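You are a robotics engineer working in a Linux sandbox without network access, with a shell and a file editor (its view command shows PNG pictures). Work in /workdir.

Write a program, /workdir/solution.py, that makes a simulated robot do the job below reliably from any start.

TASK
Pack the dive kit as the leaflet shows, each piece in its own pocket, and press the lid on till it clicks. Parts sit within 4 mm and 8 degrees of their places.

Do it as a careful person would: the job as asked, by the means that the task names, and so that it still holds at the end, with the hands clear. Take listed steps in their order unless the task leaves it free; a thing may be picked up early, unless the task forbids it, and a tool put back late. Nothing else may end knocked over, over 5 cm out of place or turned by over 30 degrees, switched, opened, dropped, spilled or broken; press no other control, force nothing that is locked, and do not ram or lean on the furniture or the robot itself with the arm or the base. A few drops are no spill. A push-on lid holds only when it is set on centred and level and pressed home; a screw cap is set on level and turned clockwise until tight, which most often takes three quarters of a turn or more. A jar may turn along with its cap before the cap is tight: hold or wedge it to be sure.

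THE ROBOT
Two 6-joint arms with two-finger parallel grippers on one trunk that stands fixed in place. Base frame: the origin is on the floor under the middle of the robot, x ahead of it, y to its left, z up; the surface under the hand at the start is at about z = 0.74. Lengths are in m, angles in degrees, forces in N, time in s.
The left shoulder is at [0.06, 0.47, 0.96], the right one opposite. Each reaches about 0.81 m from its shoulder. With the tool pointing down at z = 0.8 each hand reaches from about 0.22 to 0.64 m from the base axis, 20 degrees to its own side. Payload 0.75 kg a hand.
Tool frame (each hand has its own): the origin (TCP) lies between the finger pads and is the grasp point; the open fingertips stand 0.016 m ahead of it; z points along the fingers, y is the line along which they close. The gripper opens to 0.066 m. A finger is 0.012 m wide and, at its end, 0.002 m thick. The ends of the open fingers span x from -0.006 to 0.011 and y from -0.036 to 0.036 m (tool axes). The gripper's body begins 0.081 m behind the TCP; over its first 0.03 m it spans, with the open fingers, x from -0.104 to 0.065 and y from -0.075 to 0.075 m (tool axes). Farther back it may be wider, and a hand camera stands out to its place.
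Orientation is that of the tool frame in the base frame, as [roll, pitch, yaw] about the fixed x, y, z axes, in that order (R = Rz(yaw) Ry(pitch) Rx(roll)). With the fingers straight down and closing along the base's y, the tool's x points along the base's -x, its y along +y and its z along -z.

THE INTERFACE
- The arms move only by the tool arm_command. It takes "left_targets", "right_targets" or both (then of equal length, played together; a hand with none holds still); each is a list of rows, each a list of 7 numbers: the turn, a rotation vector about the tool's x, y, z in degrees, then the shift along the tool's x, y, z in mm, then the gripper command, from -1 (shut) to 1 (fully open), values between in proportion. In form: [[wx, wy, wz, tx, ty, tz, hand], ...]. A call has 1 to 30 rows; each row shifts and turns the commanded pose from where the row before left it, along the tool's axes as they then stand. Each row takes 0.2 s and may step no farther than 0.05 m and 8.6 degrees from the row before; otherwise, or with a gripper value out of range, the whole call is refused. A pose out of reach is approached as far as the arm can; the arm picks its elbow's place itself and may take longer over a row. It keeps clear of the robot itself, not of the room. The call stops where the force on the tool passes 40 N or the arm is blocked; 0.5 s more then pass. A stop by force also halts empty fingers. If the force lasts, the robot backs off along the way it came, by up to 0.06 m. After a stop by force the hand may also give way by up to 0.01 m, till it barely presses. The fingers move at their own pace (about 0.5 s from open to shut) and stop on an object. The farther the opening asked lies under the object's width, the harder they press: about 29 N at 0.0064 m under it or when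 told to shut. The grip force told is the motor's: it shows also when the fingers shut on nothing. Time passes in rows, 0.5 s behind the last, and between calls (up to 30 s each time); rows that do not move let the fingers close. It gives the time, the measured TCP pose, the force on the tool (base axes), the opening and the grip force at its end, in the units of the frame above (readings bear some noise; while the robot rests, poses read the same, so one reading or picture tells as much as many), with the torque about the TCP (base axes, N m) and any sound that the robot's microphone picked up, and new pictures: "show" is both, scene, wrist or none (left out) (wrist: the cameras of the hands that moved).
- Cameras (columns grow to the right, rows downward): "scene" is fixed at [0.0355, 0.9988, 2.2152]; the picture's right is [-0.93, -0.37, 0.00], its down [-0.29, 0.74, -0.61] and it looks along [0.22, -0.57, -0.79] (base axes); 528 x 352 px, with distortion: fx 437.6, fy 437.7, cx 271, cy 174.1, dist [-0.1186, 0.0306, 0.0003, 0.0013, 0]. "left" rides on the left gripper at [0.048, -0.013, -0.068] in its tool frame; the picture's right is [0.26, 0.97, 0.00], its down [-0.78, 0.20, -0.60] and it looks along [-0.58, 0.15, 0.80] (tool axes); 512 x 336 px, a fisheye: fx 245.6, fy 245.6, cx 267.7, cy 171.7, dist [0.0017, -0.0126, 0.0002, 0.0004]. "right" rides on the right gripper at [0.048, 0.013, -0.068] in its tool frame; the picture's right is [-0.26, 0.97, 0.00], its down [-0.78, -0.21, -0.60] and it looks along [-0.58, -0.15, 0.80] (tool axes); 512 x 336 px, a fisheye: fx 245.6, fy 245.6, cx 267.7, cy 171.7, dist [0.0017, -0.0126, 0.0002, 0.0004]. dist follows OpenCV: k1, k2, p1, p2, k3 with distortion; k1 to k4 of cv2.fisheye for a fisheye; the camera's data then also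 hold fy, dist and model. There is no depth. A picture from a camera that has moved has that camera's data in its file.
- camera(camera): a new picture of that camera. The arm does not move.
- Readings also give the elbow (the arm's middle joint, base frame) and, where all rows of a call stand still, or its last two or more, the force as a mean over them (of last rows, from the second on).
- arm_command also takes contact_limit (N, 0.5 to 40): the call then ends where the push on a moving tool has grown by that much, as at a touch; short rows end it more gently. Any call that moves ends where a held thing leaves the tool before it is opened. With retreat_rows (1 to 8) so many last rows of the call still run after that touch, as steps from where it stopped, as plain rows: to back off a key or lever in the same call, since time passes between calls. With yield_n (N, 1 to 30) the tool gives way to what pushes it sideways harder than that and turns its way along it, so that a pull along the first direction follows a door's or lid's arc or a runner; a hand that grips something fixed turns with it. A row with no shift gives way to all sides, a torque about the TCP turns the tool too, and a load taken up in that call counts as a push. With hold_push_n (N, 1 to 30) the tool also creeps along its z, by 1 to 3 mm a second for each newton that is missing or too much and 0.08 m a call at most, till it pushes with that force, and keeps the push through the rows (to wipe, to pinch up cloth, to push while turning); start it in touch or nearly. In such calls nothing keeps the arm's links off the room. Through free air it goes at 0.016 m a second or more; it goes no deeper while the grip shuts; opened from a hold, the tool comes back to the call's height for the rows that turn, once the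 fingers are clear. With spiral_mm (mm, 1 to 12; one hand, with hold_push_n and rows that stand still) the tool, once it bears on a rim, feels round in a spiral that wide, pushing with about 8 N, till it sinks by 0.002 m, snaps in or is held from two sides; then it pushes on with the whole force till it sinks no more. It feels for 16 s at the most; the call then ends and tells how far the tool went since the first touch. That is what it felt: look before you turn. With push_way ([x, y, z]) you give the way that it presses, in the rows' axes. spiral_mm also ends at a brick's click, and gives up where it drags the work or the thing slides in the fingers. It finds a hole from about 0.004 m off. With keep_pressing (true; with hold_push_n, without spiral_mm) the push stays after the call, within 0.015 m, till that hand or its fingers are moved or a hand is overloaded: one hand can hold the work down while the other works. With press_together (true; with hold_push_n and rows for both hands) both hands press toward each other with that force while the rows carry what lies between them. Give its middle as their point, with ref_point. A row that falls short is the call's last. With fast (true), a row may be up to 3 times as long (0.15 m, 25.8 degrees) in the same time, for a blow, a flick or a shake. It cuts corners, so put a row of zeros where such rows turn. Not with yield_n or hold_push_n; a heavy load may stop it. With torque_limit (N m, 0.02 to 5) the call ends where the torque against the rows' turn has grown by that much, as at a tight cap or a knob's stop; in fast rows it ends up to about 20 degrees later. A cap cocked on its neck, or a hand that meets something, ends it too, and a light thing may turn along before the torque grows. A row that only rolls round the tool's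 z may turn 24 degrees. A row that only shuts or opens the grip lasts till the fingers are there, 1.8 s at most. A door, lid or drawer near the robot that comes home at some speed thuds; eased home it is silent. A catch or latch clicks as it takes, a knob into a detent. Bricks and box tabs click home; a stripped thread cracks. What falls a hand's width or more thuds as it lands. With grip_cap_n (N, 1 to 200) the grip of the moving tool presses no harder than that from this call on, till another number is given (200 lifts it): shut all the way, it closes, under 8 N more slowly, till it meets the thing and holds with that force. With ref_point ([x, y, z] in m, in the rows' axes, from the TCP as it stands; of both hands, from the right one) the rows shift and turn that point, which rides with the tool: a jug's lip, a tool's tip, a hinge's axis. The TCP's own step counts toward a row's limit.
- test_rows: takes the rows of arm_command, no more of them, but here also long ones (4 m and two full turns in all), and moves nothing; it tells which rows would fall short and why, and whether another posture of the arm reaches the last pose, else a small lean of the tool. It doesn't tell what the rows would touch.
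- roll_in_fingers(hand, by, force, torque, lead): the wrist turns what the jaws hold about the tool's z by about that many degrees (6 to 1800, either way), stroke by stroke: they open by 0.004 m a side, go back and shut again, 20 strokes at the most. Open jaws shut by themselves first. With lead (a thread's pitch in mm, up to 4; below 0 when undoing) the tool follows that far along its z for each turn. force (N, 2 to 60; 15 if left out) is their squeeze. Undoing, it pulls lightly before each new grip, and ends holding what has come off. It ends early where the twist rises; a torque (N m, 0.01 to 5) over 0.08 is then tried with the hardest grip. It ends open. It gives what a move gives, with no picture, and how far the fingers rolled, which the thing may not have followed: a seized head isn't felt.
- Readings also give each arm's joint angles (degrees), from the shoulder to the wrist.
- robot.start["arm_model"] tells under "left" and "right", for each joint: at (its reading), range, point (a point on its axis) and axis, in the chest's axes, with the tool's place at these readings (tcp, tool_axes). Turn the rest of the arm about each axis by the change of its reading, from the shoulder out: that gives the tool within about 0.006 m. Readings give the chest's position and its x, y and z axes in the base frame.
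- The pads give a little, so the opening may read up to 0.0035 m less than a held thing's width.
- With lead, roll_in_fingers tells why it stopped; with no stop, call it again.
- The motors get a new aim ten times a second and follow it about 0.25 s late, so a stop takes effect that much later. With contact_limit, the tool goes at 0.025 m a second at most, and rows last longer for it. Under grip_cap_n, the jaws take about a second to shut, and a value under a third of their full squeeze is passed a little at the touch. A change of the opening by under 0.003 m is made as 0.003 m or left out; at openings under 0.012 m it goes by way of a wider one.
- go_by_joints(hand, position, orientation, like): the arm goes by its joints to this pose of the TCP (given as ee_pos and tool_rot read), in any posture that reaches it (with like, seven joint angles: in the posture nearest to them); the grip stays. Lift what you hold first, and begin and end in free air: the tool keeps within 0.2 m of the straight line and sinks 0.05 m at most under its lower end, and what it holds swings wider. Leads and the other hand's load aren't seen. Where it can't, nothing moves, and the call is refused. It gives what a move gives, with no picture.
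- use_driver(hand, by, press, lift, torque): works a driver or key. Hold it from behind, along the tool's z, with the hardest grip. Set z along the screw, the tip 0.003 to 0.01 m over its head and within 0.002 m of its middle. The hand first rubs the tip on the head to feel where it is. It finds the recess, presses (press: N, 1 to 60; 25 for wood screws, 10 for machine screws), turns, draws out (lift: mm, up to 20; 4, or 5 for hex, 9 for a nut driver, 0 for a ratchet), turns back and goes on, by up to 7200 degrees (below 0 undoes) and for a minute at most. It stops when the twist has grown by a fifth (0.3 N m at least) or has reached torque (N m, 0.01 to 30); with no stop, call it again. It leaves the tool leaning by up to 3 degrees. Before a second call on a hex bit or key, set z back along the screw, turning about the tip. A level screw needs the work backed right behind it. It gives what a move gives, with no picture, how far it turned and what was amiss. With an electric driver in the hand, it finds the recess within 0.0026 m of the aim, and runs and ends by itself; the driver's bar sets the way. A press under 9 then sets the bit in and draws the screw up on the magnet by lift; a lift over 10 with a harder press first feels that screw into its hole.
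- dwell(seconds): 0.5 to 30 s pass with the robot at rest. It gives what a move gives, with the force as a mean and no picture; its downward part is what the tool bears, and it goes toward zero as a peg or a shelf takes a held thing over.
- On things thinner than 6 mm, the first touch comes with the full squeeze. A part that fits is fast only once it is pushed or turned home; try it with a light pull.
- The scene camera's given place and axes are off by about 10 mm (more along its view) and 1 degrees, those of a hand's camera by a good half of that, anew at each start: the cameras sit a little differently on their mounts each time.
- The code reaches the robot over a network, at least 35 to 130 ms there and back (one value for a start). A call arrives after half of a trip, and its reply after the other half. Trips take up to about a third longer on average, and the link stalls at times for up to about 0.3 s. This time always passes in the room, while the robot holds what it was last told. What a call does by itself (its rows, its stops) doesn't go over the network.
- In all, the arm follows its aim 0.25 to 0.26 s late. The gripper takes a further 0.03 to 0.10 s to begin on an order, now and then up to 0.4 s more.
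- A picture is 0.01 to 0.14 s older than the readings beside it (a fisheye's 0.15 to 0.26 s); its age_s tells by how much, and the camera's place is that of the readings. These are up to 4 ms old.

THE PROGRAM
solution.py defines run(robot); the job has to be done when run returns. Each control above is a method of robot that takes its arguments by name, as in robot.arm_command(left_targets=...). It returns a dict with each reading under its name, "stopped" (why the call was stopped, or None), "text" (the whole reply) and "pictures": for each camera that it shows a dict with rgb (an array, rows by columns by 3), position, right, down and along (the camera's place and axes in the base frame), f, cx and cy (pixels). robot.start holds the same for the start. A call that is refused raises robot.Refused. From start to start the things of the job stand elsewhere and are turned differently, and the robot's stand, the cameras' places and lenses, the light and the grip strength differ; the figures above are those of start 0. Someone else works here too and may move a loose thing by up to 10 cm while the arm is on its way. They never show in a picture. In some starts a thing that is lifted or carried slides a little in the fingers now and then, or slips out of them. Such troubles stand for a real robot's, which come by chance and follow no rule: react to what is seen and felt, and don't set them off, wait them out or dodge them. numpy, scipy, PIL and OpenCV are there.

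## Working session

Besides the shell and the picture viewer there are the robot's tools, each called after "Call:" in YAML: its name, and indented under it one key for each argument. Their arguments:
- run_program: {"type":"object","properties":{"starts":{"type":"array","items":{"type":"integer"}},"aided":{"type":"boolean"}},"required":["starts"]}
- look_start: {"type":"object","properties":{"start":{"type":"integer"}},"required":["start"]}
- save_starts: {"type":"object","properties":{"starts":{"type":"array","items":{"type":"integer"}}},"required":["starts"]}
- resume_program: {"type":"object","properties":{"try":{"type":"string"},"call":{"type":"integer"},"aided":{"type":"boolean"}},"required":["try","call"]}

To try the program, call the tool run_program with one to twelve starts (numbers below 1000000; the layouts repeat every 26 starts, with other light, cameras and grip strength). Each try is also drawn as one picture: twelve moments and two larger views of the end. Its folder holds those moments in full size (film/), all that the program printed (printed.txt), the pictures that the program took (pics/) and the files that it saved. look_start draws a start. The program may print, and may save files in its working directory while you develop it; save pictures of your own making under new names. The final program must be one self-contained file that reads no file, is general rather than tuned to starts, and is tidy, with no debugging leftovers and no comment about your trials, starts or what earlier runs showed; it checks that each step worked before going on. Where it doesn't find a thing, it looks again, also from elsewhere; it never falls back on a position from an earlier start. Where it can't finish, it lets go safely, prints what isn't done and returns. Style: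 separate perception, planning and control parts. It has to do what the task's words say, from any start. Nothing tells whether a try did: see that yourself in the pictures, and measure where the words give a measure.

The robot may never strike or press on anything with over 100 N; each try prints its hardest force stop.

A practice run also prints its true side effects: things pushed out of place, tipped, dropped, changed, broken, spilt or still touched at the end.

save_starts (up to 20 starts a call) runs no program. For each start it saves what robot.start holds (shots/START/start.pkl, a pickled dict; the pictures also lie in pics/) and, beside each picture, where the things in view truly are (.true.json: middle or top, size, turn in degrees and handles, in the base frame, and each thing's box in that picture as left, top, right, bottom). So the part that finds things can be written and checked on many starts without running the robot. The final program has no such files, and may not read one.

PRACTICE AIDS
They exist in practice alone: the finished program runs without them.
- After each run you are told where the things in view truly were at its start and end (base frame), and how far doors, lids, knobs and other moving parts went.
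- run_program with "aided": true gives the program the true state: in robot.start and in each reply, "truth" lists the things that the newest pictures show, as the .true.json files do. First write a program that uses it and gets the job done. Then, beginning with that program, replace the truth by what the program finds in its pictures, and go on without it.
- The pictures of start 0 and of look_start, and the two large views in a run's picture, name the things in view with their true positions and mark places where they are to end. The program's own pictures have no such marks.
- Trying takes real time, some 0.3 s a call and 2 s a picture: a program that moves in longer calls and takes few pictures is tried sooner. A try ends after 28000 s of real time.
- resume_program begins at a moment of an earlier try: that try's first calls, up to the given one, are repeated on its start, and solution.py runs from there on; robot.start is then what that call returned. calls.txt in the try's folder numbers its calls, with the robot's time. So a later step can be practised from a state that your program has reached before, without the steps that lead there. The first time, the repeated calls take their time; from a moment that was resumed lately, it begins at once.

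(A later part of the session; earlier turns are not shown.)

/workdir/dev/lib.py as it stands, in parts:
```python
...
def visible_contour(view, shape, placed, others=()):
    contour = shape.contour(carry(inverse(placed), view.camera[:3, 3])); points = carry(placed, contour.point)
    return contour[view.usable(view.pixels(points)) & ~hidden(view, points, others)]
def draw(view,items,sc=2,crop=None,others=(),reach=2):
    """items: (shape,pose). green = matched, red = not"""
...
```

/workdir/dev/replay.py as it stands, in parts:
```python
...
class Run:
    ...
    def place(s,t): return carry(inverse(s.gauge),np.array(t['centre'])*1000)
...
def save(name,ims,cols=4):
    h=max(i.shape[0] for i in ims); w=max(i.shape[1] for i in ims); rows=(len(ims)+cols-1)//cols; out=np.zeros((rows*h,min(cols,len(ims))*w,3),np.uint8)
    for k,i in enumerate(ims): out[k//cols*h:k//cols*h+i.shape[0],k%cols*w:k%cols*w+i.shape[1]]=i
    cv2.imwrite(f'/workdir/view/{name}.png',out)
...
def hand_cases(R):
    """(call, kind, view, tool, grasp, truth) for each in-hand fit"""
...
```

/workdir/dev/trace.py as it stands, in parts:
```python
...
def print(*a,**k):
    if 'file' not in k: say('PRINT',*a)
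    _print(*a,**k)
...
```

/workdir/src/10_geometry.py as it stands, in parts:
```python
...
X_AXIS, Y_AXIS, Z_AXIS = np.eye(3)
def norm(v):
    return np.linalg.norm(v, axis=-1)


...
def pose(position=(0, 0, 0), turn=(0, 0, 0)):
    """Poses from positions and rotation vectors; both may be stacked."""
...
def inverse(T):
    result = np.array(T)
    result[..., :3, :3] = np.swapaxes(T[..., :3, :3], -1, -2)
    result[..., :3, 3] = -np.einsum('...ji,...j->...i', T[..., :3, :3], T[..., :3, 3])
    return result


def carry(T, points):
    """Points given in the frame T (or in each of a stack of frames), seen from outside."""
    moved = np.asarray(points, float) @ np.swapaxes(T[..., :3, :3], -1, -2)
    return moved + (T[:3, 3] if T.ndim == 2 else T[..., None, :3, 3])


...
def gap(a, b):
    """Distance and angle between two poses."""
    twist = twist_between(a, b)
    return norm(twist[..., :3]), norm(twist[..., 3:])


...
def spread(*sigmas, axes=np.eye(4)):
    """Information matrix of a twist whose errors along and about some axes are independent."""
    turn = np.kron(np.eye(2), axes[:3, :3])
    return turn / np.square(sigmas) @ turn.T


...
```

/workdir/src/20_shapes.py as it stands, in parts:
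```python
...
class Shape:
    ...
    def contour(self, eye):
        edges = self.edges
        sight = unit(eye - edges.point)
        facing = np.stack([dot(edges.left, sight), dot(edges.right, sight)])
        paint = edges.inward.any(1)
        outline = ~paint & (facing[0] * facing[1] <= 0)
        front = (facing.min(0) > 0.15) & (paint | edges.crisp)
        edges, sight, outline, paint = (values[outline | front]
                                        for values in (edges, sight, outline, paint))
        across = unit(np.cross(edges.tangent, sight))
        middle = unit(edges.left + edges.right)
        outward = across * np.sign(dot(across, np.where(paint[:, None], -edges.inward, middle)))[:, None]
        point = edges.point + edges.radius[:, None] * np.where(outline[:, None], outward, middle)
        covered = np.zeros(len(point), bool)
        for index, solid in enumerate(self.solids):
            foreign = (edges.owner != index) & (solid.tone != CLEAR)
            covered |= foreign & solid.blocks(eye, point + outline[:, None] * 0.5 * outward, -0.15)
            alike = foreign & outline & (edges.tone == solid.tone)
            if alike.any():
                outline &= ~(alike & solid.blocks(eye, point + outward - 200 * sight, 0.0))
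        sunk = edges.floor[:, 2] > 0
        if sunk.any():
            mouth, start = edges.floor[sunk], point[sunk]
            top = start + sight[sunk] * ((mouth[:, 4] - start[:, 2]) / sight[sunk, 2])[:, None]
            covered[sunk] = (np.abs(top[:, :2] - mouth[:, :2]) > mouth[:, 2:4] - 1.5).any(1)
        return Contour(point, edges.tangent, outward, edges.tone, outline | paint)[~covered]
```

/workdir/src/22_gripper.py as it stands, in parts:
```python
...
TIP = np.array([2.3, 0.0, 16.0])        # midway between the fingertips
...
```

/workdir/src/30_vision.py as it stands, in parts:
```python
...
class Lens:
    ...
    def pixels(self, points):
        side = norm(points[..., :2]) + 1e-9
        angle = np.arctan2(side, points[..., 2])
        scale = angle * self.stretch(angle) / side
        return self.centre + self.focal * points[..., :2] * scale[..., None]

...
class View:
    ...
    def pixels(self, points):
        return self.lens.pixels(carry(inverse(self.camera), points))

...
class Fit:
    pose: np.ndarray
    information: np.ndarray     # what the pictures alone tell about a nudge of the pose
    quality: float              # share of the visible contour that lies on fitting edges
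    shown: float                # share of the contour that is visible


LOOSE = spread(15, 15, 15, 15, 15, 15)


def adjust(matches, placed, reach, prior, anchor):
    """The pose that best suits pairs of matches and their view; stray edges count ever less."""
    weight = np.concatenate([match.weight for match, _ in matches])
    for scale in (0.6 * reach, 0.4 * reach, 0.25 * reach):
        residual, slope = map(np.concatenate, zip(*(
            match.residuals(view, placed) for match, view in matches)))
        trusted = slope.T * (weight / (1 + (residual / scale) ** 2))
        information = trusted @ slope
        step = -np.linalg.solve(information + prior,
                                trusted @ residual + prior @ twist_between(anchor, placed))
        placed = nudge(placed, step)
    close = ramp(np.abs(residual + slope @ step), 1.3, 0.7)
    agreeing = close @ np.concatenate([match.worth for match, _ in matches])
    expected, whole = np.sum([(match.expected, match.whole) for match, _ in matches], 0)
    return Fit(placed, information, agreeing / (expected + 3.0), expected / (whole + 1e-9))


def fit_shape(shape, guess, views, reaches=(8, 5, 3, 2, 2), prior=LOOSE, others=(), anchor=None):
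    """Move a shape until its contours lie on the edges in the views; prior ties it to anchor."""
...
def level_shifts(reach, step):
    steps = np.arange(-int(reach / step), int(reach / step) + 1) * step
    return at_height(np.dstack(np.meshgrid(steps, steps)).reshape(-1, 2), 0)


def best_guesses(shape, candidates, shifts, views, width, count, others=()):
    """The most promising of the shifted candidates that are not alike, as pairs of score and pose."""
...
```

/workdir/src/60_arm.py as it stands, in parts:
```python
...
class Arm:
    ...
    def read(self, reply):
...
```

View /workdir/start0/pics/000_scene.png

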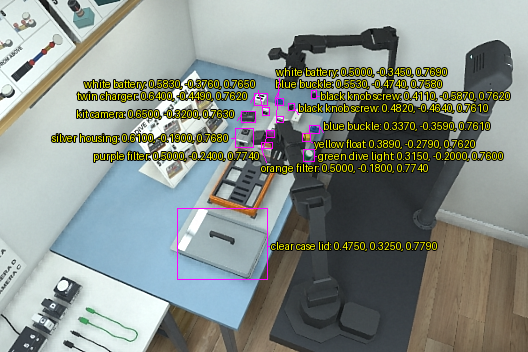

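```bash
cd /workdir; ls runs | tr '\n' ' '; ls runs/017*/; head -c 9000 runs/017*/trace.txt; cat dev/u11.py; cat dev/data.py
```

```text
003_start2 004_start0 005_start0 005_start4 005_start9 006_start0 007_start0 008_start0 009_start0 010_start0 010_start13 010_start9 011_start0 012_start0 013_start0 014_start0 015_start0 015_start9 016_start17 016_start6 017_start27 018_start17 018_start27 018_start6 calls.txt
film
film.png
log.pkl
pics
printed.txt
solution.py
trace.txt
   9 find_case q0.91 2.2s [514.8  14.7 794. ]
  22 find_case q0.95 1.7s [504.6  25.2 788.3]
  32 ready 8s [10, 10] case [510.9  38.9 788. ] gauge [-0.9 -8.9  0.   0.   0.  -1.1] [array([-0.7, -0.6, -0.2, -1.6,  2.8, -0.6]), array([ 2.1,  0.1, -0.5, -3.5, -2.8, -4.4])]
  32 leaflet True [  2 238 -48] 5
  46 search 48s 30 views {'thorough': False} missing []
  46    found float 0.79 [ 255 -158  -26] err[0.1 0.5 0.1] yaw-0.0 tilt0/0
  46    found light 0.67 [278 175 -33] err[ 1.2 -1.1 -0. ] yaw0.0 tilt0/0
  46    found buckle 0.83 [ 382 -155  -27] err[ 1.9 -0.5  0.2] yaw0.7 tilt0/0
  46    found buckle 0.80 [560 -91 -35] err[ 1.7 -1.7  0.4] yaw-0.8 tilt0/0
  46    found red filter 0.79 [240 -10 -14] err[0.1 0.3 0.1] yaw-0.5 tilt0/0
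  46    found purple filter 0.87 [271  -9 -15] err[ 1.4 -0.8 -0.5] yaw-0.5 tilt0/0
  46    found orange filter 0.93 [210 -10 -14] err[0.  0.  0.1] yaw-0.5 tilt0/0
  46    found lid 0.92 [-320  -34   -9] err[-0.2  1.2  0.3] yaw-0.4 tilt0/0
  46    found housing 0.71 [429 193 -24] err[ 2.2 -1.5 -0. ] yaw-0.0 tilt5/6
  46    found camera 0.80 [573 -13 -32] err[ 1.1 -1.5  1. ] yaw0.7 tilt0/0
  46    found charger 0.76 [418  78 -25] err[ 1.4 -0.8  0.8] yaw-0.2 tilt0/0
  46    found screw 0.86 [320  69 -28] err[ 2.9 -0.2 -0.7] yaw0.0 tilt90/90
  46    found screw 0.79 [439 -37 -27] err[ 1.6 -2.2 -0.2] yaw0.0 tilt90/90
  46    found battery 0.73 [346 -10 -19] err[ 0.  -0.7 -0.1] yaw0.4 tilt0/0
  46    found battery 0.65 [511 142 -31] err[ 1.8 -1.3 -0.5] yaw-0.3 tilt0/0
  46    found battery 0.57 [395 -31  -4] err[-21.5 -19.6  15.4] yaw6.5 tilt67/0 <<<
  46 == housing
  48   seen True 0.55 7s [429 192 -22] err[ 1.3 -2.   1.9] yaw-0.1 tilt6/6 <<<
  48   pick right w58 tilt29 margin9 tip [ 0.  0. -4.] 
  52   confirm True err[ 1.6 -1.7 -0.1] yaw0.1 tilt7/6
  59     hand q0.82 shown0.88 SLID w-0.2 [0.2 0.2 2.6 1.2 3.8 1.1] err[ 3.2 -0.9 -2.9] yaw0.2 tilt4/7 <<<
  59   to [ 180 -146  -20] tilt0/31
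  63     hand q0.68 shown0.88  w-0.2 [ 0.2 -0.3 -0.1 -0.4 -0.2  0.3] err[ 0.  -1.6 -2. ] yaw-0.6 tilt1/4
  67     lower left -0.1 [ 1.1  0.7  0.1  0.1 -0.1  0.1]
  72   seen True 0.83 1s [ 179 -148  -19] err[-0.3  0.5  1.3] yaw0.3 tilt0/0
  72   pick left w58 tilt35 margin9 tip [0. 0. 2.] 
  76   confirm True err[-0.3 -0.8  0.1] yaw2.8 tilt1/0
  85     hand q0.87 shown0.88  w-0.2 [ 0.7  0.4 -1.1 -1.2  0.5  1.7] err[-0.6 -0.5  1.5] yaw0.2 tilt1/0
  85   to [-88  50   4] tilt0/35
  89     hand q0.82 shown0.88  w-0.2 [ 1.   0.1 -1.3 -1.   0.6  1.7] err[-0.1  0.6  0.9] yaw-0.2 tilt0/1
  99     lower left 0.9 [ 0.6  0.7 -0.9  0.1  0.   0.4]
  99     insert True (0, 0, 0)
 102   seat housing True q0.98 off [ 0.8 -0.   1. ] err[-0.2 -0.   1. ] yaw-0.1 tilt1/0
 102   done cpu 14s clock 336 real 322
 102 == camera
 105   seen True 0.95 0s [574 -13 -31] err[ 1.4 -2.1  1.9] yaw0.5 tilt0/0 <<<
 105 FORGET battery [395 -31  -4] err[-21.5 -19.6  15.4] yaw6.5 tilt67/0 <<<
 105 search 11s 2 views {} missing []
 105    found battery 0.65 [385 -29  -7] err[-19.2 -10.1  11.8] yaw88.9 tilt9/0 <<<
 105   pick right w46 tilt10 margin26 tip [ 0.  0. -3.] 
 107   confirm True err[ 1.1 -1.6  1.3] yaw0.5 tilt0/0
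 114     hand q0.96 shown0.87  w-0.5 [-0.3 -0.1  0.2  0.  -0.1  0.1] err[ 1.3 -1.6  0.3] yaw-0.5 tilt0/0
 114   to [ 180 -146  -24] tilt0/10
 116     hand q0.93 shown0.87  w-0.5 [-0.2 -0.6 -0.6  0.2 -0.3  0.1] err[-0.   0.1  0.7] yaw0.0 tilt0/1
 121     lower left 1.4 [-1.2 -1.6 -1.4 -0.1  0.4 -0.1]
 126   seen True 0.68 1s [ 179 -146  -24] err[ 0.1 -0.2  0.6] yaw0.2 tilt0/0
 126   pick left w46 tilt40 margin9 tip [0. 0. 1.] 
 130   confirm True err[ 0.3 -0.5  1.3] yaw0.1 tilt0/0
 137     hand q0.96 shown0.83  w-0.5 [ 0.2  0.2 -0.1  0.1  0.2 -0.1] err[-0.4 -0.   1. ] yaw-0.1 tilt1/1
 137   to [-4 50  4] tilt0/40
 141     hand q0.78 shown0.83  w-0.5 [ 0.3  0.2 -0.5  0.3  0.1 -0.3] err[-0.9 -0.1  0.3] yaw0.3 tilt1/1
 151     unsettled [ 1.4 -0.   1.9 -0.2 -0.4  0.1]
 154     lower left -0.0 [ 1.1  0.2  0.  -0.  -0.   0.3]
 154     insert True (0, 0, 0)
 157   seat camera True q0.77 off [-0.5 -0.3  0.4] err[ 0.5 -0.3  0.9] yaw0.4 tilt1/0
 157   done cpu 17s clock 466 real 452
 157 == charger
 160   seen True 0.58 2s [418  81 -26] err[ 3.5 -1.5 -0. ] yaw-0.7 tilt180/0 <<<
 160 FORGET battery [385 -29  -7] err[-19.2 -10.1  11.8] yaw88.9 tilt9/0 <<<
 160 search 1s 2 views {} missing []
 160    found battery 0.72 [378  -8 -19] err[ 2.  -2.6  0.1] yaw0.1 tilt0/0 <<<
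 160   pick right w44 tilt30 margin23 tip [ 9. -0. -2.] 
 162 STOPPED stopped in row 2 (right hand): the arm was blocked (forearm on something outside); the commanded pose is now the measured one
 162 PRINT Setback: stopped in row 2 (right hand): the arm was blocked (forearm on something outside); the commanded pose is now the measured one
 164 recovered; holding False
 167   seen True 0.90 0s [419  78 -25] err[ 1.5 -1.6  0.8] yaw-0.3 tilt180/0 <<<
 167   pick right w44 tilt40 margin24 tip [ 9.  0. -5.] 
 169   confirm True err[ 1.7 -1.2  0.8] yaw-0.5 tilt180/0 <<<
 177     hand q0.79 shown0.81  w-1.1 [-0.1 -0.  -0.2 -0.  -0.5 -0.1] err[ 1.1 -0.3  1. ] yaw-0.2 tilt179/0 <<<
 177   to [ 310 -100  -15] tilt90/49
 180     hand q0.76 shown0.91 SLID w-1.1 [ 1.5 -0.1 15.4 -0.3 19.7 -0.3] err[  3.6 -13.2  -8.4] yaw0.0 tilt70/90 <<<
 180   to [  60 -146  -15] tilt90/30
 182     hand q0.72 shown0.97  w-1.1 [ 0.2  0.8 -0.3  1.2 -0.4  0.3] err[ -8.3   4.4 -12.8] yaw0.0 tilt91/69 <<<
 188     lower left -1.9 [-1.4 -1.2  1.9 -0.2  0.4  0. ]
 193   seen True 0.86 1s [  66 -130  -14] err[0.  0.1 0.7] yaw0.0 tilt90/90
 193   pick right w44 tilt40 margin8 tip [-13.   0.   2.] 
 195   confirm True err[-0.7  0.1 -0.1] yaw0.0 tilt93/90
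 202     hand q0.78 shown0.80 SLID w-1.1 [ 0.5 -0.1  2.1  0.1  3.8 -0. ] err[-2.5  1.2 -1. ] yaw0.0 tilt97/90 <<<
 202   to [64 50  6] tilt0/54
 205     hand q0.42 shown0.83  w-1.1 [-0.3 -0.1 -0.4  0.1 -1.1 -0. ] err[-0.5  1.1 -2.4] yaw0.2 tilt1/6 <<<
 217     unsettled [-0.7  0.4  2.5  0.6  0.   0.2]
 220     lower left -2.8 [-0.3 -0.3  2.8 -0.  -0.  -0.1]
 220     insert True (0, 0, 0)
 223   seat charger True q0.89 off [-0.2 -0.4  0.3] err[-0.2 -0.4  0.3] yaw-0.1 tilt0/0
 223   done cpu 67s clock 649 real 659
 223 == light
 225   seen True 0.74 0s [278 174 -32] err[ 0.4 -1.2  0.8] yaw0.0 tilt0/0
 225   pick right w40 tilt30 margin10 tip [0. 0. 9.] 
 227   confirm True err[ 0.2 -1.   0.5] yaw0.0 tilt0/0
 235     hand q0.87 shown0.86  w-1.7 [-0.2 -0.1  0.2  0.1 -0.3 -0.1] err[ 0.7 -0.5 -0. ] yaw0.0 tilt0/0
 235   to [ 88 -14  -1] tilt0/30
 237     hand q0.70 shown0.87  w-1.7 [-1.2  0.2 -0.3  0.  -0.3 -0. ] err[ 0.2 -0.2  0.8] yaw0.0 tilt0/0
 253     lower left 1.0 [-1.3 -1.2 -1.  -0.1  0.6  0.1]
 253     insert True (0, 0, 0)
 256   seat light True q0.87 off [0.9 0.3 0.3] err[-0.1 -0.7  0.3] yaw0.0 tilt0/0
 256   done cpu 2s clock 704 real 711
 256 == buckle
 258   seen True 0.93 0s [ 383 -156  -27] err[ 1.4 -0.7  0.2] yaw-0.1 tilt0/0
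 258   pick right w16 tilt15 margin24 tip [0.  0.  5.8] 
 260   confirm True err[ 1.3 -0.6  0.6] yaw-0.1 tilt0/0
 268     hand q0.91 shown0.60  w-0.7 [ 0.3 -0.2 -0.1 -0.1  0.2 -0.3] err[ 1.3 -1.1  1.1] yaw0.1 tilt1/1
 268   to [ 30 -66   2] tilt0/15
 271     hand q0.89 shown0.60  w-0.7 [ 0.3 -0.3 -0.5 -0.1  0.1 -0.1] err[-0.6 -0.7  0.4] yaw-0.8 tilt0/0
 283     lower left 1.0 [-0.5 -0.9 -1.  -0.1  0.1  0.1]
 283     insert True (0, 0, 0)
 286   seat buckle True q0.75 off [-1.4  0.4  0. ] err[-2.4 -0.6  0. ] yaw0.1 tilt1/0
 286   done cpu 7s clock 762 real 773
 286 == buckle
 288   seen True 0.85 0s [560 -91 -34] err[ 1.9 -2.   1.3] yaw-0.9 tilt0/0 <<<
 288   pick right w16 tilt0 margin31 tip [0.  0.  5.8] 
 290   confirm True err[ 1.5 -2.4  1.3] yaw-0.4 tilt0/0 <<<
 298     hand q0.91 shown0.77  w-0.7 [ 0.  -0.   0.2 -0.4  0.   0.2] err[ 0.9 -2.6  0.8] yaw-0.6 tilt1/1
 298   to [ 90 -66   2] tilt0/0
 301     hand q0.82 shown0.79  w-0.7 [ 0.  -0.  -0.9 -0.7 -0.1 -0.1] err[-0.9 -1.2 -0.9] yaw-0.2 tilt1/0
 313     unsettled [ 0.1  1.9 -0.9  0.4 -0.3  0.3]
 319     lower left 1.4 [-1.7 -1.  -1.4 -0.3  0.3  0.1]
 319     insert True (0, 0, 0)
 322   seat buckle True q0.87 off [-1.2  0.6  0.1] err[-2.2 -0.4  0.1] yaw-0.1 tilt1/0
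 322   done cpu 7s clock 828 real 841
 322 == float
 324   seen True 0.81 1s [ 255 -158  -25] err[0.5 0.3 0.9] yaw0.3 tilt0/0
 324   pick right w28 tilt45 margin22 tip [0. 0. 4.] 
 326   confirm True err[0.  1.3 0.9] yaw0.3 tilt0/0
 333     hand q0.76 shown0.68  w-0.9 [ 0.2  0.8  0.  -0.7 -0.2 -0.4] err[0.2 1.5 0.8] yaw1.1 tilt1/1
 333   to [-68 -66   5] tilt0/45
 336     hand q0.79 shown0.67  w-0.9 [ 0.6  0.9 -0.2 -0.6 -0.  -0.1] err[-2.1 -1.1  0.4] yaw0.5 tilt1/1
 345     lower left 5.7 [-0.  -0.5 -5.7 -0.3 -0.1  0. ]
 345     insert False (0, 0, 0)
 345   to [-68 -66   5] tilt0/45
 347     hand q0.65 shown0.65  w-0.9 [ 0.1  0.4 -0.1 -0.6 -0.8  0.2] err[-1.9 -1.4  0.2] yaw0.2 tilt1/1
 357     unsettled [ 0.9 -0.5  0.5 -0.3 -0.3 -0.3]
 359     lower left -1.1 [ 0.7  1.   1.1  0.2 -0.5 -0.1]
 359     insert True (0, 0, 0)
 3from replay import *
R=Run('017'); ims=[]
for c,k,v,tool,g,t in hand_cases(R):
    if c in (59,202,549,640,687):
        steady=fit_shape(k.shape,tool@inverse(g),[v],(4,3,2,2),spread(0.8,0.5,0.6,1,1.2,1,axes=tool)); f,s=fit_in_hand(k.shape,v,tool,g)
        print(c,k.name,steady.quality,f.quality,s, norm(v.tool[:3,3]-tool[:3,3]))
        ims.append([draw(v,[(k.shape,P)],1.5,200) for P in (steady.pose,f.pose)])
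save('a',[i[0] for i in ims]+[i[1] for i in ims],5)
import sys; sys.path.insert(0,'/workdir/dev')
from lib import *
class FakeRobot:
    def __init__(s,start): s.start=start
def load(run,verbose=True):
    """returns log, calibrated arms, case pose (gauge = truth), and a function giving the view of a log entry"""
    log=pickle.load(open(f'/workdir/runs/{run}/log.pkl','rb')); st=log[0]['reply']; arms={h:Arm(FakeRobot(st),h) for h in ('left','right')}
    red=np.array([t for t in st['truth'] if t['name']=='red filter'][0]['centre'])*1000; case=pose((red[0]+10,red[1]+240,FOAM_TOP),(0,0,-90))
    def pics(tag,h): return [l for l in log[1:] if l['tag'].startswith(tag) and h in l['reply'].get('pictures',{})]
    def view(l,h): arms[h].read(l['reply']); return arms[h].view()
    for h,a in arms.items():
        nom=a.mount; q=0; a.mount=find_mount(a.lens,a.mount,[(l['reply']['pictures'][h]['rgb'],l['reply'][h+'_gripper_width']*1000) for l in pics('finger',h)])
        Q=[]
        for l in pics('case',h):
            v=view(l,h); f=acquire_case(v,case); Q.append(f.quality)
            if f.quality>0.6: a.sightings.append(Sighting(v,f))
        if verbose: print(h,'mount',twist_between(nom,a.mount),round(q,2),'case',np.array(Q))
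    _,m=calibrate(list(arms.values()),case,False)
    if verbose: print('misfit',m); [print(h,a.kinematics.offsets,twist_between(pose(a.kinematics.shoulder),a.kinematics.stand@pose(a.kinematics.shoulder)),twist_between(np.eye(4),a.kinematics.flange)) for h,a in arms.items()]
    return log,arms,case,pics,view
def topview(v,z,x0=250,x1=850,y0=-750,y1=100,cell=1.0):
    X,Y=np.meshgrid(np.arange(x1,x0,-cell),np.arange(y1,y0,-cell),indexing='ij'); px=v.pixels(np.dstack([X,Y,0*X+z]).reshape(-1,3)).reshape(X.shape+(2,))
    im=cv2.remap(bgr(v),px.astype(np.float32),None,cv2.INTER_CUBIC); im[~v.usable(px)]=0
    for x in range(-1000,1000,50):
        r=int((x1-x)/cell); c=int((y1-x)/cell); cv2.line(im,(0,r),(12,r),(0,255,255)); cv2.line(im,(c,0),(c,12),(0,255,255))
        cv2.putText(im,str(x),(14,r+4),0,0.35,(0,0,255)); cv2.putText(im,str(x),(c-14,24),0,0.35,(0,0,255))
    return im
def views():
    D=pickle.load(open('/workdir/dev/views.pkl','rb'))
    for d in D.values():
        for v in d['survey']+d['lid']+d['case']+[v for t,V in d['parts'] for v in V]: v.colour=v.colour.astype(np.float32)
    return D
def crop(v,p,size,px=300):
    """pinhole re-rendering looking at p, z up"""
    e=v.camera[:3,3]; z=unit(p-e); x=unit(np.cross(z,Z_AXIS)); y=np.cross(z,x); g=np.linspace(-size/2,size/2,px)
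    P=p+g[None,:,None]*x+g[:,None,None]*y; u=v.pixels(P.reshape(-1,3)).reshape(px,px,2).astype(np.float32)
    return cv2.remap((np.clip(v.colour[...,::-1]/1.55,0,1)**0.7*255).astype(np.uint8),u,None,cv2.INTER_CUBIC)
def face(v,P,origin,ex,ey,w,h,sc=5):
    g=np.arange(-w/2,w/2,1/sc); k=np.arange(h/2,-h/2,-1/sc); X=np.array(origin)+g[None,:,None]*np.array(ex)+k[:,None,None]*np.array(ey)
    u=v.pixels(carry(P,X.reshape(-1,3))).reshape(X.shape[:2]+(2,)).astype(np.float32)
    im=cv2.remap((np.clip(v.colour[...,::-1]/1.55,0,1)**0.7*255).astype(np.uint8),u,None,cv2.INTER_CUBIC)
    for a in range(-200,201,10):
        c=int((a+w/2)*sc); r=int((h/2-a)*sc); col=(0,0,255) if a==0 else (0,255,255)
        cv2.line(im,(c,0),(c,7),col); cv2.line(im,(0,r),(7,r),col)
        for b in range(-200,201,10): cv2.circle(im,(c,int((h/2-b)*sc)),1,col if b==0 else (0,255,255),-1)
    return im
def tpose(t): return pose(np.array(t['centre'])*1000,(0,0,t['yaw']))
```

```bash
cd /workdir; tail -c +9000 runs/017*/trace.txt | head -150 | cut -c1-150; cat dev/sets.py dev/u3.py dev/u5.py
```

```text
362   seat float True q0.84 off [ 0.5 -0.1  0.4] err[-0.5 -1.1  0.4] yaw0.4 tilt0/0
 362   done cpu 6s clock 891 real 907
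 362 == red filter
 364   seen True 0.93 0s [241 -10 -14] err[ 0.3 -0.8  0.2] yaw-0.2 tilt0/0
 364   pick right w10 tilt0 margin24 tip [0. 0. 7.] 
 366   confirm True err[ 0.3 -0.7  0.1] yaw-0.2 tilt0/0
 373     hand q0.88 shown0.55  w-1.1 [-0.   0.2 -0.1 -1.5  0.4  0.1] err[ 0.2  0.3 -0.2] yaw0.2 tilt1/1
 373   to [  30 -146  -18] tilt0/1
 375     hand q0.90 shown0.55  w-1.1 [ 0.1  0.1  0.  -0.8  0.   0.2] err[-1.2 -0.3  0.3] yaw-0.3 tilt1/1
 380     lower left 0.1 [-0.1  0.3 -0.1 -0.1 -0.2 -0.1]
 385   seen True 0.87 0s [  29 -146  -18] err[-0.7  1.5  0.3] yaw-0.3 tilt0/0
 385   pick left w10 tilt0 margin17 tip [ 0.  0. 11.] 
 388   confirm True err[-0.1  0.3  0.3] yaw0.2 tilt0/0
 396     hand q0.86 shown0.54  w-1.1 [ 0.2  0.3  0.  -0.5  0.2  0. ] err[0.1 0.2 0.8] yaw0.0 tilt1/1
 396   to [-115  -14   -6] tilt0/0
 398     hand q0.91 shown0.56  w-1.1 [ 0.3  0.  -0.2  0.2  0.2  0.4] err[-0.4 -0.  -0.2] yaw-0.5 tilt0/0
 407     unsettled [ 2.  -1.6  2.1 -0.4 -0.3  0. ]
 415     lower left 0.2 [ 0.5 -0.8 -0.2 -0.4 -0.2  0.1]
 415     insert True (0, 0, 0)
 418   seat red filter True q0.88 off [-0.3  0.6  0.6] err[-0.2 -0.4  0.6] yaw0.1 tilt1/0
 418   done cpu 7s clock 987 real 1001
 418 == purple filter
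 421   seen True 0.86 0s [271 -10 -14] err[ 1.1 -0.8 -0.1] yaw0.5 tilt0/0
 421   pick right w10 tilt0 margin27 tip [0. 0. 7.] 
 423   confirm True err[ 1.  -1.1 -0.2] yaw0.3 tilt0/0
 430     hand q0.78 shown0.54  w-1.1 [ 0.2  0.2 -0.  -1.1  0.1 -0. ] err[ 0.5  0.2 -0.5] yaw0.1 tilt1/1
 430   to [  30 -146  -18] tilt0/0
 432     hand q0.69 shown0.54  w-1.1 [ 0.3  0.1  0.  -0.6 -0.1 -0. ] err[-0.9  0.  -0.7] yaw-0.0 tilt1/1
 438     lower left -0.2 [-0.8 -1.3  0.2 -0.5  0.4  0. ]
 443   seen True 0.87 0s [  27 -145  -17] err[-1.1  0.8  0.5] yaw-0.7 tilt0/0
 443   pick left w10 tilt0 margin18 tip [ 0.  0. 11.] 
 446   confirm True err[-1.  -0.1  0.4] yaw-0.1 tilt2/0
 455     hand q0.69 shown0.55  w-1.1 [ 0.1 -0.1 -0.2  1.2 -0.2  0.1] err[-1.1  0.4 -0.3] yaw-0.3 tilt1/0
 455   to [-87 -14  -6] tilt0/0
 457     hand q0.84 shown0.55  w-1.1 [ 0.1 -0.5 -0.1  1.7  0.1  0.3] err[ 0.3  0.3 -1.2] yaw-0.3 tilt2/1
 472     lower left -0.3 [ 0.3  0.2  0.3  0.1 -0.1 -0. ]
 472     insert True (0, 0, 0)
 475   seat purple filter True q0.87 off [ 0.  -0.1  0.8] err[-1.  -1.1  0.8] yaw0.2 tilt1/0
 475   done cpu 7s clock 1085 real 1097
 475 == orange filter
 478   seen True 0.92 0s [211 -14 -14] err[ 0.2 -0.3  0.3] yaw0.4 tilt0/0
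 478   pick right w10 tilt0 margin22 tip [0. 0. 7.] 
 480   confirm True err[-0.5 -0.5  0.1] yaw0.1 tilt0/0
 487     hand q0.90 shown0.52  w-1.1 [-0.5  0.2 -0.  -1.2  0.   0.1] err[ 0.4 -0.4 -0.3] yaw0.0 tilt1/1
 487   to [  30 -146  -18] tilt0/0
 489     hand q0.90 shown0.52  w-1.1 [-1.7 -0.5 -0.5 -0.6 -0.   0.1] err[-0.2 -0.4 -0.7] yaw-0.1 tilt1/1
 495     lower left 0.6 [-1.3 -1.6 -0.6 -0.2  0.3  0. ]
 500   seen True 0.85 0s [  25 -144  -16] err[-1.4 -0.4  1.9] yaw0.6 tilt1/0
 500   pick left w10 tilt1 margin19 tip [ 0.  0. 11.] 
 503   confirm True err[-0.3 -0.8  1.6] yaw0.5 tilt0/0
 511     hand q0.90 shown0.56  w-1.1 [-0.3 -0.2  0.3  0.3 -0.   0.1] err[-0.6 -0.8  1.3] yaw-0.4 tilt0/1
 511   to [-59 -14  -6] tilt0/0
 514     hand q0.91 shown0.56  w-1.1 [ 0.1 -0.1 -0.1  0.9  0.2  0.2] err[0.7 0.7 0.5] yaw-0.3 tilt1/1
 522     unsettled [ 0.1  0.4 -1.4  0.1 -0.2  0. ]
 532     lower left 1.1 [-2.   1.  -1.1  0.4  0.2  0.1]
 532     insert True (0, 0, 0)
 535   seat orange filter True q0.88 off [ 0.6 -0.6  0.3] err[-1.4 -0.6  0.3] yaw-0.4 tilt1/0
 535   done cpu 8s clock 1190 real 1205
 535 == battery
 539   seen True 0.75 2s [347 -10 -19] err[ 2.  -0.8  0.2] yaw-1.5 tilt0/0
 539   pick right w32 tilt45 margin12 tip [0.  0.  9.5] 
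 541   confirm True err[ 0.7 -0.7  0.1] yaw-0.0 tilt0/0
 549     hand q0.82 shown0.83 SLID w-1.0 [-0.5 -0.  11.3  0.1 14.5 -0.2] err[-0.3 -7.9 -8.6] yaw0.1 tilt15/0 <<<
 549   to [ -70 -146  -23] tilt0/30
 551     hand q0.90 shown0.79  w-1.0 [-0.6 -0.  -0.2  0.  -0.5 -0. ] err[ 2.9  2.1 -9.7] yaw0.1 tilt1/15 <<<
 556     lower left -1.1 [-0.1  1.5  1.1  0.1 -0.   0.2]
 561   seen True 0.76 2s [ -76 -134  -34] err[-0.7  0.2  0.6] yaw0.0 tilt90/90
 561   pick left w32 tilt0 margin29 tip [ 0.   0.  -6.5] 
 564   confirm True err[ 0.  -0.1  0.7] yaw0.0 tilt90/90
 575     hand q0.82 shown0.80  w-1.0 [ 0.1  0.1 -0.7 -0.  -0.6 -0.1] err[ 0.  -0.5  0.7] yaw0.0 tilt90/90
 575   to [ -70 -146  -35] tilt90/0
 578     hand q0.82 shown0.80  w-1.0 [ 0.1 -0.1 -0.9 -0.1 -0.5 -0.2] err[-0.4  0.3  0.9] yaw0.0 tilt90/90
 584     lower left 0.7 [-0.9  1.6 -0.7  0.5  0.   0.3]
 589   seen True 0.86 0s [ -68 -145  -35] err[0.2 0.4 0.5] yaw0.0 tilt90/90
 589   pick left w32 tilt50 margin18 tip [0.  0.  9.5] 
 592   confirm True err[-0.9 -0.2  0.4] yaw0.0 tilt90/90
 599     hand q0.81 shown0.88  w-1.0 [ 0.6 -0.  -0.1  0.3  0.2 -0.6] err[-1.  -0.8  0.4] yaw0.0 tilt90/90
 599   to [-22 -14  -2] tilt0/40
 601     hand q0.68 shown0.88  w-1.0 [ 0.2  0.1 -0.4  0.3  0.2 -0.3] err[0.4 0.5 0.6] yaw-0.3 tilt0/0
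 608     lower left 18.9 [ -1.8   1.  -18.9   0.3   0.3  -0.3]
 608     insert False (0, 0, 0)
 608   to [-22 -14  -2] tilt0/40
 610     hand q0.69 shown0.88  w-1.0 [-0.6  0.4 -1.   0.2  0.7 -0.3] err[-0.  -0.3  0.5] yaw0.2 tilt0/0
 621     lower left 1.9 [-0.2  0.4 -1.9  0.5 -0.2 -0.1]
 621     insert True (0, 0, 0)
 624   seat battery True q0.72 off [0.5 0.5 1.5] err[-0.4  0.5  1.5] yaw-0.3 tilt2/0
 624   done cpu 28s clock 1372 real 1391
 624 == battery
 627   seen True 0.77 2s [377  -9 -19] err[ 2.3 -1.  -0.2] yaw-1.0 tilt0/0
 627   pick right w32 tilt35 margin31 tip [0.  0.  9.5] 
 629   confirm True err[ 2.  -1.  -0.3] yaw-0.1 tilt0/0
 638     hand q0.84 shown0.76  w-1.0 [ 0.2  0.   0.2  0.1  1.7 -0.1] err[ 2.3 -1.1 -0.5] yaw-0.8 tilt2/0
 638   to [  6 -14   1] tilt0/35
 640     hand q0.90 shown0.79 SLID w-1.0 [ 0.9  0.   5.8  0.2 12.  -0.3] err[-0.6  3.9 -4.8] yaw-0.4 tilt12/0 <<<
 640   to [  6 -14  -2] tilt0/23
 642     hand q0.85 shown0.79  w-1.0 [ 0.5 -0.   0.   0.   0.8  0. ] err[-0.7  2.5 -7.5] yaw-0.6 tilt1/11 <<<
 652     unsettled [ 1.9  1.7  6.5  0.  -0.7  0. ]
 655     lower left 13.4 [ -1.1  -2.5 -13.4  -0.7   0.6   0.2]
 655     insert False (0, 0, 0)
 655   to [  6 -14  -2] tilt0/23
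 657     hand q0.89 shown0.76  w-1.0 [-0.3 -0.  -0.1 -0.  -0.3  0.1] err[ 0.8  2.9 -3.4] yaw-0.2 tilt1/13 <<<
 666     unsettled [ 0.5  1.4  4.   0.6 -0.3  0.1]
 669     lower left 12.9 [ -0.6  -2.5 -12.9  -0.6   0.3  -0.1]
 669     insert True (0, 0, 0)
 672   seat battery True q0.69 off [ 0.1 -1.  -0.1] err[ -0.9 -10.  -11.1] yaw0.0 tilt1/54 <<<
 672   done cpu 9s clock 1448 real 1473
 672 == battery
 674   seen True 0.77 1s [511 141 -30] err[ 1.  -1.3  0.8] yaw0.0 tilt0/0
 674   pick right w11 tilt30 margin16 tip [ 0.  -0.   6.5] 
 677   confirm True err[ 1.2 -2.   0.7] yaw0.0 tilt0/0
 687     hand q0.49 shown0.45  w-1.1 [-0.3 -0.1 -0.1  0.   0.2 -0.1] err[ 1.1 -2.3  0.5] yaw0.3 tilt0/0
 687   to [ 34 -14   1] tilt0/30
 689     hand q0.50 shown0.45  w-1.1 [ 0.  -0.2 -0.1 -0.3  0.2 -0.2] err[ 0.  -0.7  0.2] yaw0.1 tilt0/0
 699     lower left -2.5 [-0.2  0.2  2.5  0.3  0.2 -0. ]
 699     insert True (0, 0, 0)
 702   seat battery True q0.86 off [0.6 0.4 0.6] err[-1.4 -0.6  0.6] yaw-0.5 tilt1/0
 702   done cpu 10s clock 1507 real 1533
 702 == screw
 704   seen True 0.93 0s [321  67 -27] err[ 0.8 -1.2 -0.2] yaw0.0 tilt90/90
 704   pick right w25 tilt0 margin12 tip [ 0.   0.  16.1] 
 706   confirm True err[ 0.9 -1.4 -0. ] yaw0.0 tilt90/90
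 713     hand q0.73 shown0.79  w-0.9 [-0.2 -0.1  0.  -0.   0.5 -0.1] err[ 0.9 -1.3  0.2] yaw0.0 tilt90/90
 713   to [  60 -146  -31] tilt72/18
 716     hand q0.78 shown0.79  w-0.9 [-0.1 -0.  -0.2  0.   0.4  0.3] err[-0.6  0.2  0.7] yaw0.0 tilt72/72
 721     lower left 0.4 [ 0.   0.2 -0.4 -0.4 -0.3 -0.1]
 726   seen True 0.80 1s [  59 -145  -31] err[-0.8  0.3 -0. ] yaw0.0 tilt72/72
 726   pick right w25 tilt42 margin11 tip [ 0.   0.  14.3] 
 728   confirm True err[-0.9 -0.1 -0.1] yaw0.0 tilt72/72
 735     hand q0.43 shown0.72  w-1.2 [ 0.  -0.3 -0.  -0.3  0.  -0.2] err[-0.8 -0.5  0.5] yaw0.0 tilt73/73
 735   to [118  68  -5] tilt0/30
 737     hand q0.57 shown0.68  w-1.2 [-0.1 -0.3 -0.1 -0.3  0.1 -0.2] err[ 0.1 -0.4  0.5] yaw0.0 tilt1/1
 751     lower left 11.2 [ -1.9  -2.6 -11.2  -0.7   0.5   0.1]
 751     insert False (0, 0, 0)
 751   to [118  68  -5] tilt0/30
 753     hand q0.57 shown0.76  w-1.2 [ 0.7 -0.1  0.  -0.1 -0.3 -0. ] err[-0.7 -0.7 -3.9] yaw0.0 tilt0/0 <<<
 760     lower left 11.6 [ -1.9  -2.  -11.6  -0.6   0.6   0. ]
 760     insert False (0, 0, 0)
 760   to [118  68  -5] tilt0/30
 762     hand q0.51 shown0.72  w-1.2 [-0.2 -0.1 -0.1 -0.1  0.2 -0.1] err[-0.  -0.4 -1.4] yaw0.0 tilt0/1
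 768     lower left 11.0 [ -1.4  -1.1 -11.   -0.3   0.2   0.1]
 768     insert False (1.5, 0, 0)
 768   to [118  68  -5] tilt0/30
 770     hand q0.50 shown0.64  w-1.2 [-0.4 -0.1 -0.2 -0.   0.4 -0. ] err[-0.4 -0.1 -0.4] yaw0.0 tilt0/2
 779     lower left 11.1 [ -2.   -1.8 -11.1  -0.7   0.4   0.5]
 779     insert False (-1.5, 0, 0)
 779   to [118  68  -5] tilt0/30
 781     hand q0.48 shown0.72  w-1.2 [-0.2  0.1  0.1  0.1  0.2  0. ] err[ 0.2 -0.6 -0.6] yaw0.0 tilt0/1
 789     lower left 10.9 [ -1.2  -1.9 -10.9  -0.5   0.4  -0. ]
 789     insert False (0, 1.5, 0)
 789   to [118  68  -5] tilt0/30
from replay import *
def datasets(runs=(),old=True):
    """name, bench with all true parts (roughly), views, truth list with 'p'"""
    if old:
      for s,d in views().items():
        B=Bench(d['casepose']); B.find_leaflet(d['case']); T=[dict(t,p=np.array(t['centre'])*1000) for t in d['truth'] if kind_of(t['name'])]
        yield str(s),B,d['survey']+d['lid']+d['case'],T
    for run in runs:
        R=Run(run); hi=[m['call'] for m in R.marks if m['label']=='search'][0]; B=R.bench(hi); B.parts=[]
        yield run,B,R.views('survey',hi=hi)+R.views('sight_case'),[dict(t,p=R.place(t)) for t in R.things(hi)]
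from replay import *
rng=np.random.default_rng(0)
for run in sys.argv[2:]:
    R=Run(run); V=R.views('survey',hi=60)+R.views('sight_case'); 
    for n in sys.argv[1].split(','):
        b=R.bench(60); k=KN[n]; b.parts=[p for p in b.parts if p.kind is not k]; T=[t for t in R.things(60) if kind_of(t['name']) is k]
        print(n,[R.loc(s).tolist() for s in b.likely_spots(k,V)])
        for t in T:
            p=R.place(t); out=[]; t0=time.time()
            for i in range(6):
                s=p+np.append(rng.uniform(-1,1,2)*k.shape.extent*0.45,0); s[2]=b.level(s[None])[0]+12
                m,P=b.identify(k,s,V); out.append('%.2f/%.1f'%(m,norm(P[:3,3]-p)) if P is not None else '-')
            print('  ',R.loc(p),t['tilt'],out,'%.1fs'%((time.time()-t0)/6))
from sets import *
def report(B,T):
    for t in T:
        k=kind_of(t['name']); P=B.of_kind(k)
        if not P: print('   MISSING',t['name'],t['p'],t['tilt']); continue
        p=min(P,key=lambda p:norm(p.pose[:3,3]-t['p'])); e=p.pose[:3,3]-t['p']; tl=angle_between(p.pose[:3,2],Z_AXIS); dy=wrap(k.folds*(heading(p.pose[:3,0])-t['yaw']))/k.folds
        bad=norm(e)>3 or abs(tl-t['tilt'])>5 or (t['tilt']<45 and k.folds<ROUND and abs(dy)>4)
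        if bad or p.quality<0.7: print('   %-14s q%.2f'%(k.name,p.quality),e.round(1),'yaw %.1f tilt %.0f/%d'%(dy,tl,t['tilt']),'<<<<<' if bad else '')
if __name__=='__main__':
  for name,B,V,T in datasets([a for a in sys.argv[1:] if a[0]!='-'],'-n' not in sys.argv):
    t=time.time(); B.search(V); print(name,'%.0fs'%(time.time()-t),[k.name for k in B.missing()]); report(B,T)
```

```bash
cd /workdir; python - <<'E'
import re
def sub(f,a,b):
    s=open(f).read(); assert s.count(a)==1,(f,a,s.count(a)); open(f,'w').write(s.replace(a,b))
sub('src/30_vision.py','''    shown: float                # share of the contour that is visible
''','''    shown: float                # share of the contour that is visible
    support: float              # number of visible contour points

    @property
    def evidence(self):
        """How much more of the views this fit explains than chance would."""
        return self.support * (self.quality - 0.3)
''')
sub('src/30_vision.py','''expected / (whole + 1e-9))''','''expected / (whole + 1e-9), expected)''')
E
cat > dev/u11.py <<'E'
from replay import *
for run in sys.argv[1:]:
  R=Run(run)
  for c,k,v,tool,g,t in hand_cases(R):
    if c in (63,182,205,551,642,657): continue
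    believed=tool@inverse(g); shape=k.shape
    steady=fit_shape(shape,believed,[v],(4,3,2,2),spread(0.8,0.5,0.6,1,1.2,1,axes=tool))
    swings = tool @ pose(TIP, np.outer(np.arange(-48, 49, 6), Y_AXIS)) @ pose(-TIP) @ inverse(g)
    slides = level_shifts(16, 2)[:, (0, 2, 1)] @ tool[:3, :3].T
    guesses = [believed] + [guess for _, guess in best_guesses(shape, swings, slides, [v], 2, 3)]
    prior = spread(5, 0.6, 5, 1.5, 8, 1.5, axes=tool)
    fits=[fit_shape(shape, guess, [v], prior=prior) for guess in guesses]; f=max(fits,key=lambda f:f.evidence)
    if (f.evidence-steady.evidence)/steady.support>0.05 or steady.quality<0.6:
        print(c,k.name,'steady q%.2f n%.0f'%(steady.quality,steady.support),'slid q%.2f n%.0f'%(f.quality,f.support),'gain %.2f'%((f.evidence-steady.evidence)/steady.support),np.array(gap(steady.pose,f.pose)),'err %.1f %.1f'%(norm(steady.pose[:3,3]-R.place(t)),norm(f.pose[:3,3]-R.place(t))) if t else '')
E
cd dev; python u11.py 017; sed -i 's/front = (facing.min(0) > 0.15) & (paint | edges.crisp)/front = (facing.min(0) > np.where(paint, 0.35, 0.15)) \& (paint | edges.crisp)/' ../src/20_shapes.py; echo; python u11.py 017
```

```text
59 housing steady q0.62 n114 slid q0.82 n127 gain 0.27 [2.98 4.67] err 3.1 4.4
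180 charger steady q0.54 n44 slid q0.76 n45 gain 0.23 [15.59 19.88] err 1.0 16.0
202 charger steady q0.51 n40 slid q0.78 n40 gain 0.27 [1.89 4.21] err 1.1 3.0
455 purple filter steady q0.69 n28 slid q0.82 n27 gain 0.10 [5.28 8.71] err 1.2 6.0
640 battery steady q0.58 n26 slid q0.90 n27 gain 0.34 [ 5.58 10.83] err 0.9 6.2
687 battery steady q0.49 n15 slid q0.63 n16 gain 0.15 [2.83 8.75] err 2.6 4.3
689 battery steady q0.50 n16 slid q0.57 n18 gain 0.10 [ 3.21 13.25] err 0.8 3.3
735 screw steady q0.43 n18 slid q0.52 n18 gain 0.09 [1.85 6.39] err 1.1 2.4
737 screw steady q0.57 n17 slid q0.57 n17 gain 0.01 [0.68 0.63] err 0.7 1.3
753 screw steady q0.57 n19 slid q0.37 n34 gain -0.15 [26.03 47.38] err 4.0 22.2
762 screw steady q0.51 n18 slid q0.52 n16 gain -0.01 [1.95 2.23] err 1.4 1.3
770 screw steady q0.50 n16 slid q0.51 n16 gain 0.01 [1.13 1.82] err 0.5 1.1
781 screw steady q0.48 n18 slid q0.54 n17 gain 0.06 [1.47 2.55] err 0.9 1.6
791 screw steady q0.54 n17 slid q0.52 n17 gain -0.02 [1.04 1.39] err 1.1 0.4
826 screw steady q0.54 n18 slid q0.54 n18 gain -0.00 [1.46 4.15] err 3.2 3.4
829 screw steady q0.50 n18 slid q0.64 n18 gain 0.14 [3.62 2.11] err 0.9 3.0
1079 battery steady q0.48 n26 slid q0.66 n54 gain 0.56 [6.88 8.97] err 2.0 4.9
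1082 battery steady q0.63 n26 slid q0.86 n27 gain 0.26 [ 9.29 10.64] err 2.5 7.7
1084 battery steady q0.54 n27 slid q0.75 n28 gain 0.21 [3.06 7.63] err 9.5 7.0
1086 battery steady q0.48 n27 slid q0.71 n27 gain 0.24 [13.98 18.06] err 5.9 9.7
1088 battery steady q0.74 n26 slid q0.81 n26 gain 0.07 [10.42  3.11] err 9.0 4.9
1103 battery steady q0.68 n25 slid q0.79 n27 gain 0.15 [13.76  3.48] err 7.8 11.5
1116 battery steady q0.54 n26 slid q0.77 n24 gain 0.21 [1.83 4.59] err 8.2 7.3
1131 battery steady q0.04 n24 slid q0.81 n24 gain 0.78 [5.39 0.88] err 10.8 8.7
1147 battery steady q0.59 n24 slid q0.65 n24 gain 0.05 [ 2.65 21.89] err 8.8 6.4
1264 battery steady q0.49 n64 slid q0.48 n61 gain -0.02 [9.9  7.99] err 1.0 10.7
1283 battery steady q0.53 n15 slid q0.62 n17 gain 0.12 [1.86 5.48] err 0.9 2.0
1285 battery steady q0.16 n16 slid q0.38 n15 gain 0.22 [6.23 1.9 ] err 3.3 3.5

59 housing steady q0.62 n114 slid q0.82 n127 gain 0.27 [2.98 4.67] err 3.1 4.4
180 charger steady q0.54 n44 slid q0.76 n45 gain 0.23 [15.59 19.88] err 1.0 16.0
202 charger steady q0.51 n40 slid q0.78 n40 gain 0.27 [1.89 4.21] err 1.1 3.0
455 purple filter steady q0.69 n28 slid q0.82 n27 gain 0.10 [5.28 8.71] err 1.2 6.0
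549 battery steady q0.40 n26 slid q0.57 n60 gain 0.51 [ 7.01 15.4 ] err 0.6 7.1
640 battery steady q0.58 n26 slid q0.90 n27 gain 0.34 [ 5.58 10.83] err 0.9 6.2
687 battery steady q0.49 n15 slid q0.63 n16 gain 0.15 [2.83 8.75] err 2.6 4.3
689 battery steady q0.50 n16 slid q0.57 n18 gain 0.10 [ 3.21 13.25] err 0.8 3.3
735 screw steady q0.43 n18 slid q0.52 n18 gain 0.09 [1.85 6.39] err 1.1 2.4
737 screw steady q0.57 n17 slid q0.57 n17 gain 0.01 [0.68 0.63] err 0.7 1.3
753 screw steady q0.57 n19 slid q0.37 n34 gain -0.15 [26.03 47.38] err 4.0 22.2
762 screw steady q0.51 n18 slid q0.52 n16 gain -0.01 [1.95 2.23] err 1.4 1.3
770 screw steady q0.50 n16 slid q0.51 n16 gain 0.01 [1.13 1.82] err 0.5 1.1
781 screw steady q0.48 n18 slid q0.54 n17 gain 0.06 [1.47 2.55] err 0.9 1.6
791 screw steady q0.54 n17 slid q0.52 n17 gain -0.02 [1.04 1.39] err 1.1 0.4
826 screw steady q0.54 n18 slid q0.54 n18 gain -0.00 [1.46 4.15] err 3.2 3.4
829 screw steady q0.50 n18 slid q0.64 n18 gain 0.14 [3.62 2.11] err 0.9 3.0
1079 battery steady q0.48 n26 slid q0.86 n26 gain 0.38 [1.24 4.52] err 2.0 2.8
1082 battery steady q0.63 n26 slid q0.86 n27 gain 0.26 [ 9.29 10.64] err 2.5 7.7
1084 battery steady q0.54 n27 slid q0.76 n31 gain 0.29 [ 9.26 11.72] err 9.5 18.1
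1086 battery steady q0.48 n27 slid q0.74 n29 gain 0.30 [6.26 9.93] err 5.9 6.7
1088 battery steady q0.74 n26 slid q0.81 n26 gain 0.07 [10.42  3.11] err 9.0 4.9
1103 battery steady q0.68 n25 slid q0.79 n27 gain 0.15 [13.76  3.48] err 7.8 11.5
1116 battery steady q0.54 n26 slid q0.77 n24 gain 0.21 [1.83 4.59] err 8.2 7.3
1131 battery steady q0.04 n24 slid q0.81 n24 gain 0.78 [5.39 0.88] err 10.8 8.7
1147 battery steady q0.59 n24 slid q0.65 n24 gain 0.05 [ 2.65 21.89] err 8.8 6.4
1264 battery steady q0.49 n64 slid q0.48 n61 gain -0.02 [9.9  7.99] err 1.0 10.7
1283 battery steady q0.53 n15 slid q0.62 n17 gain 0.12 [1.86 5.48] err 0.9 2.0
1285 battery steady q0.16 n16 slid q0.38 n15 gain 0.22 [6.23 1.9 ] err 3.3 3.5
```

```bash
cd /workdir/dev; cat > u12.py <<'E'
from replay import *
R=Run('017'); ims=[]; ims2=[]
for c,k,v,tool,g,t in hand_cases(R):
    if c in (202,549,640,1079,687):
        steady=fit_shape(k.shape,tool@inverse(g),[v],(4,3,2,2),spread(0.8,0.5,0.6,1,1.2,1,axes=tool))
        im=draw(v,[(k.shape,steady.pose)],2,150); ims.append(im)
        u=v.pixels(carry(steady.pose,visible_contour(v,k.shape,steady.pose).point)); cc=(u.min(0)+u.max(0))/2
        ims2.append(cv2.getRectSubPix(cv2.resize(np.clip(v.colour[...,::-1]*140,0,255).astype(np.uint8),None,fx=2,fy=2,interpolation=cv2.INTER_CUBIC),(300,300),tuple(cc*2)))
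save('a',ims+ims2,5)
E
python u12.py
```

```text
(no output)
```

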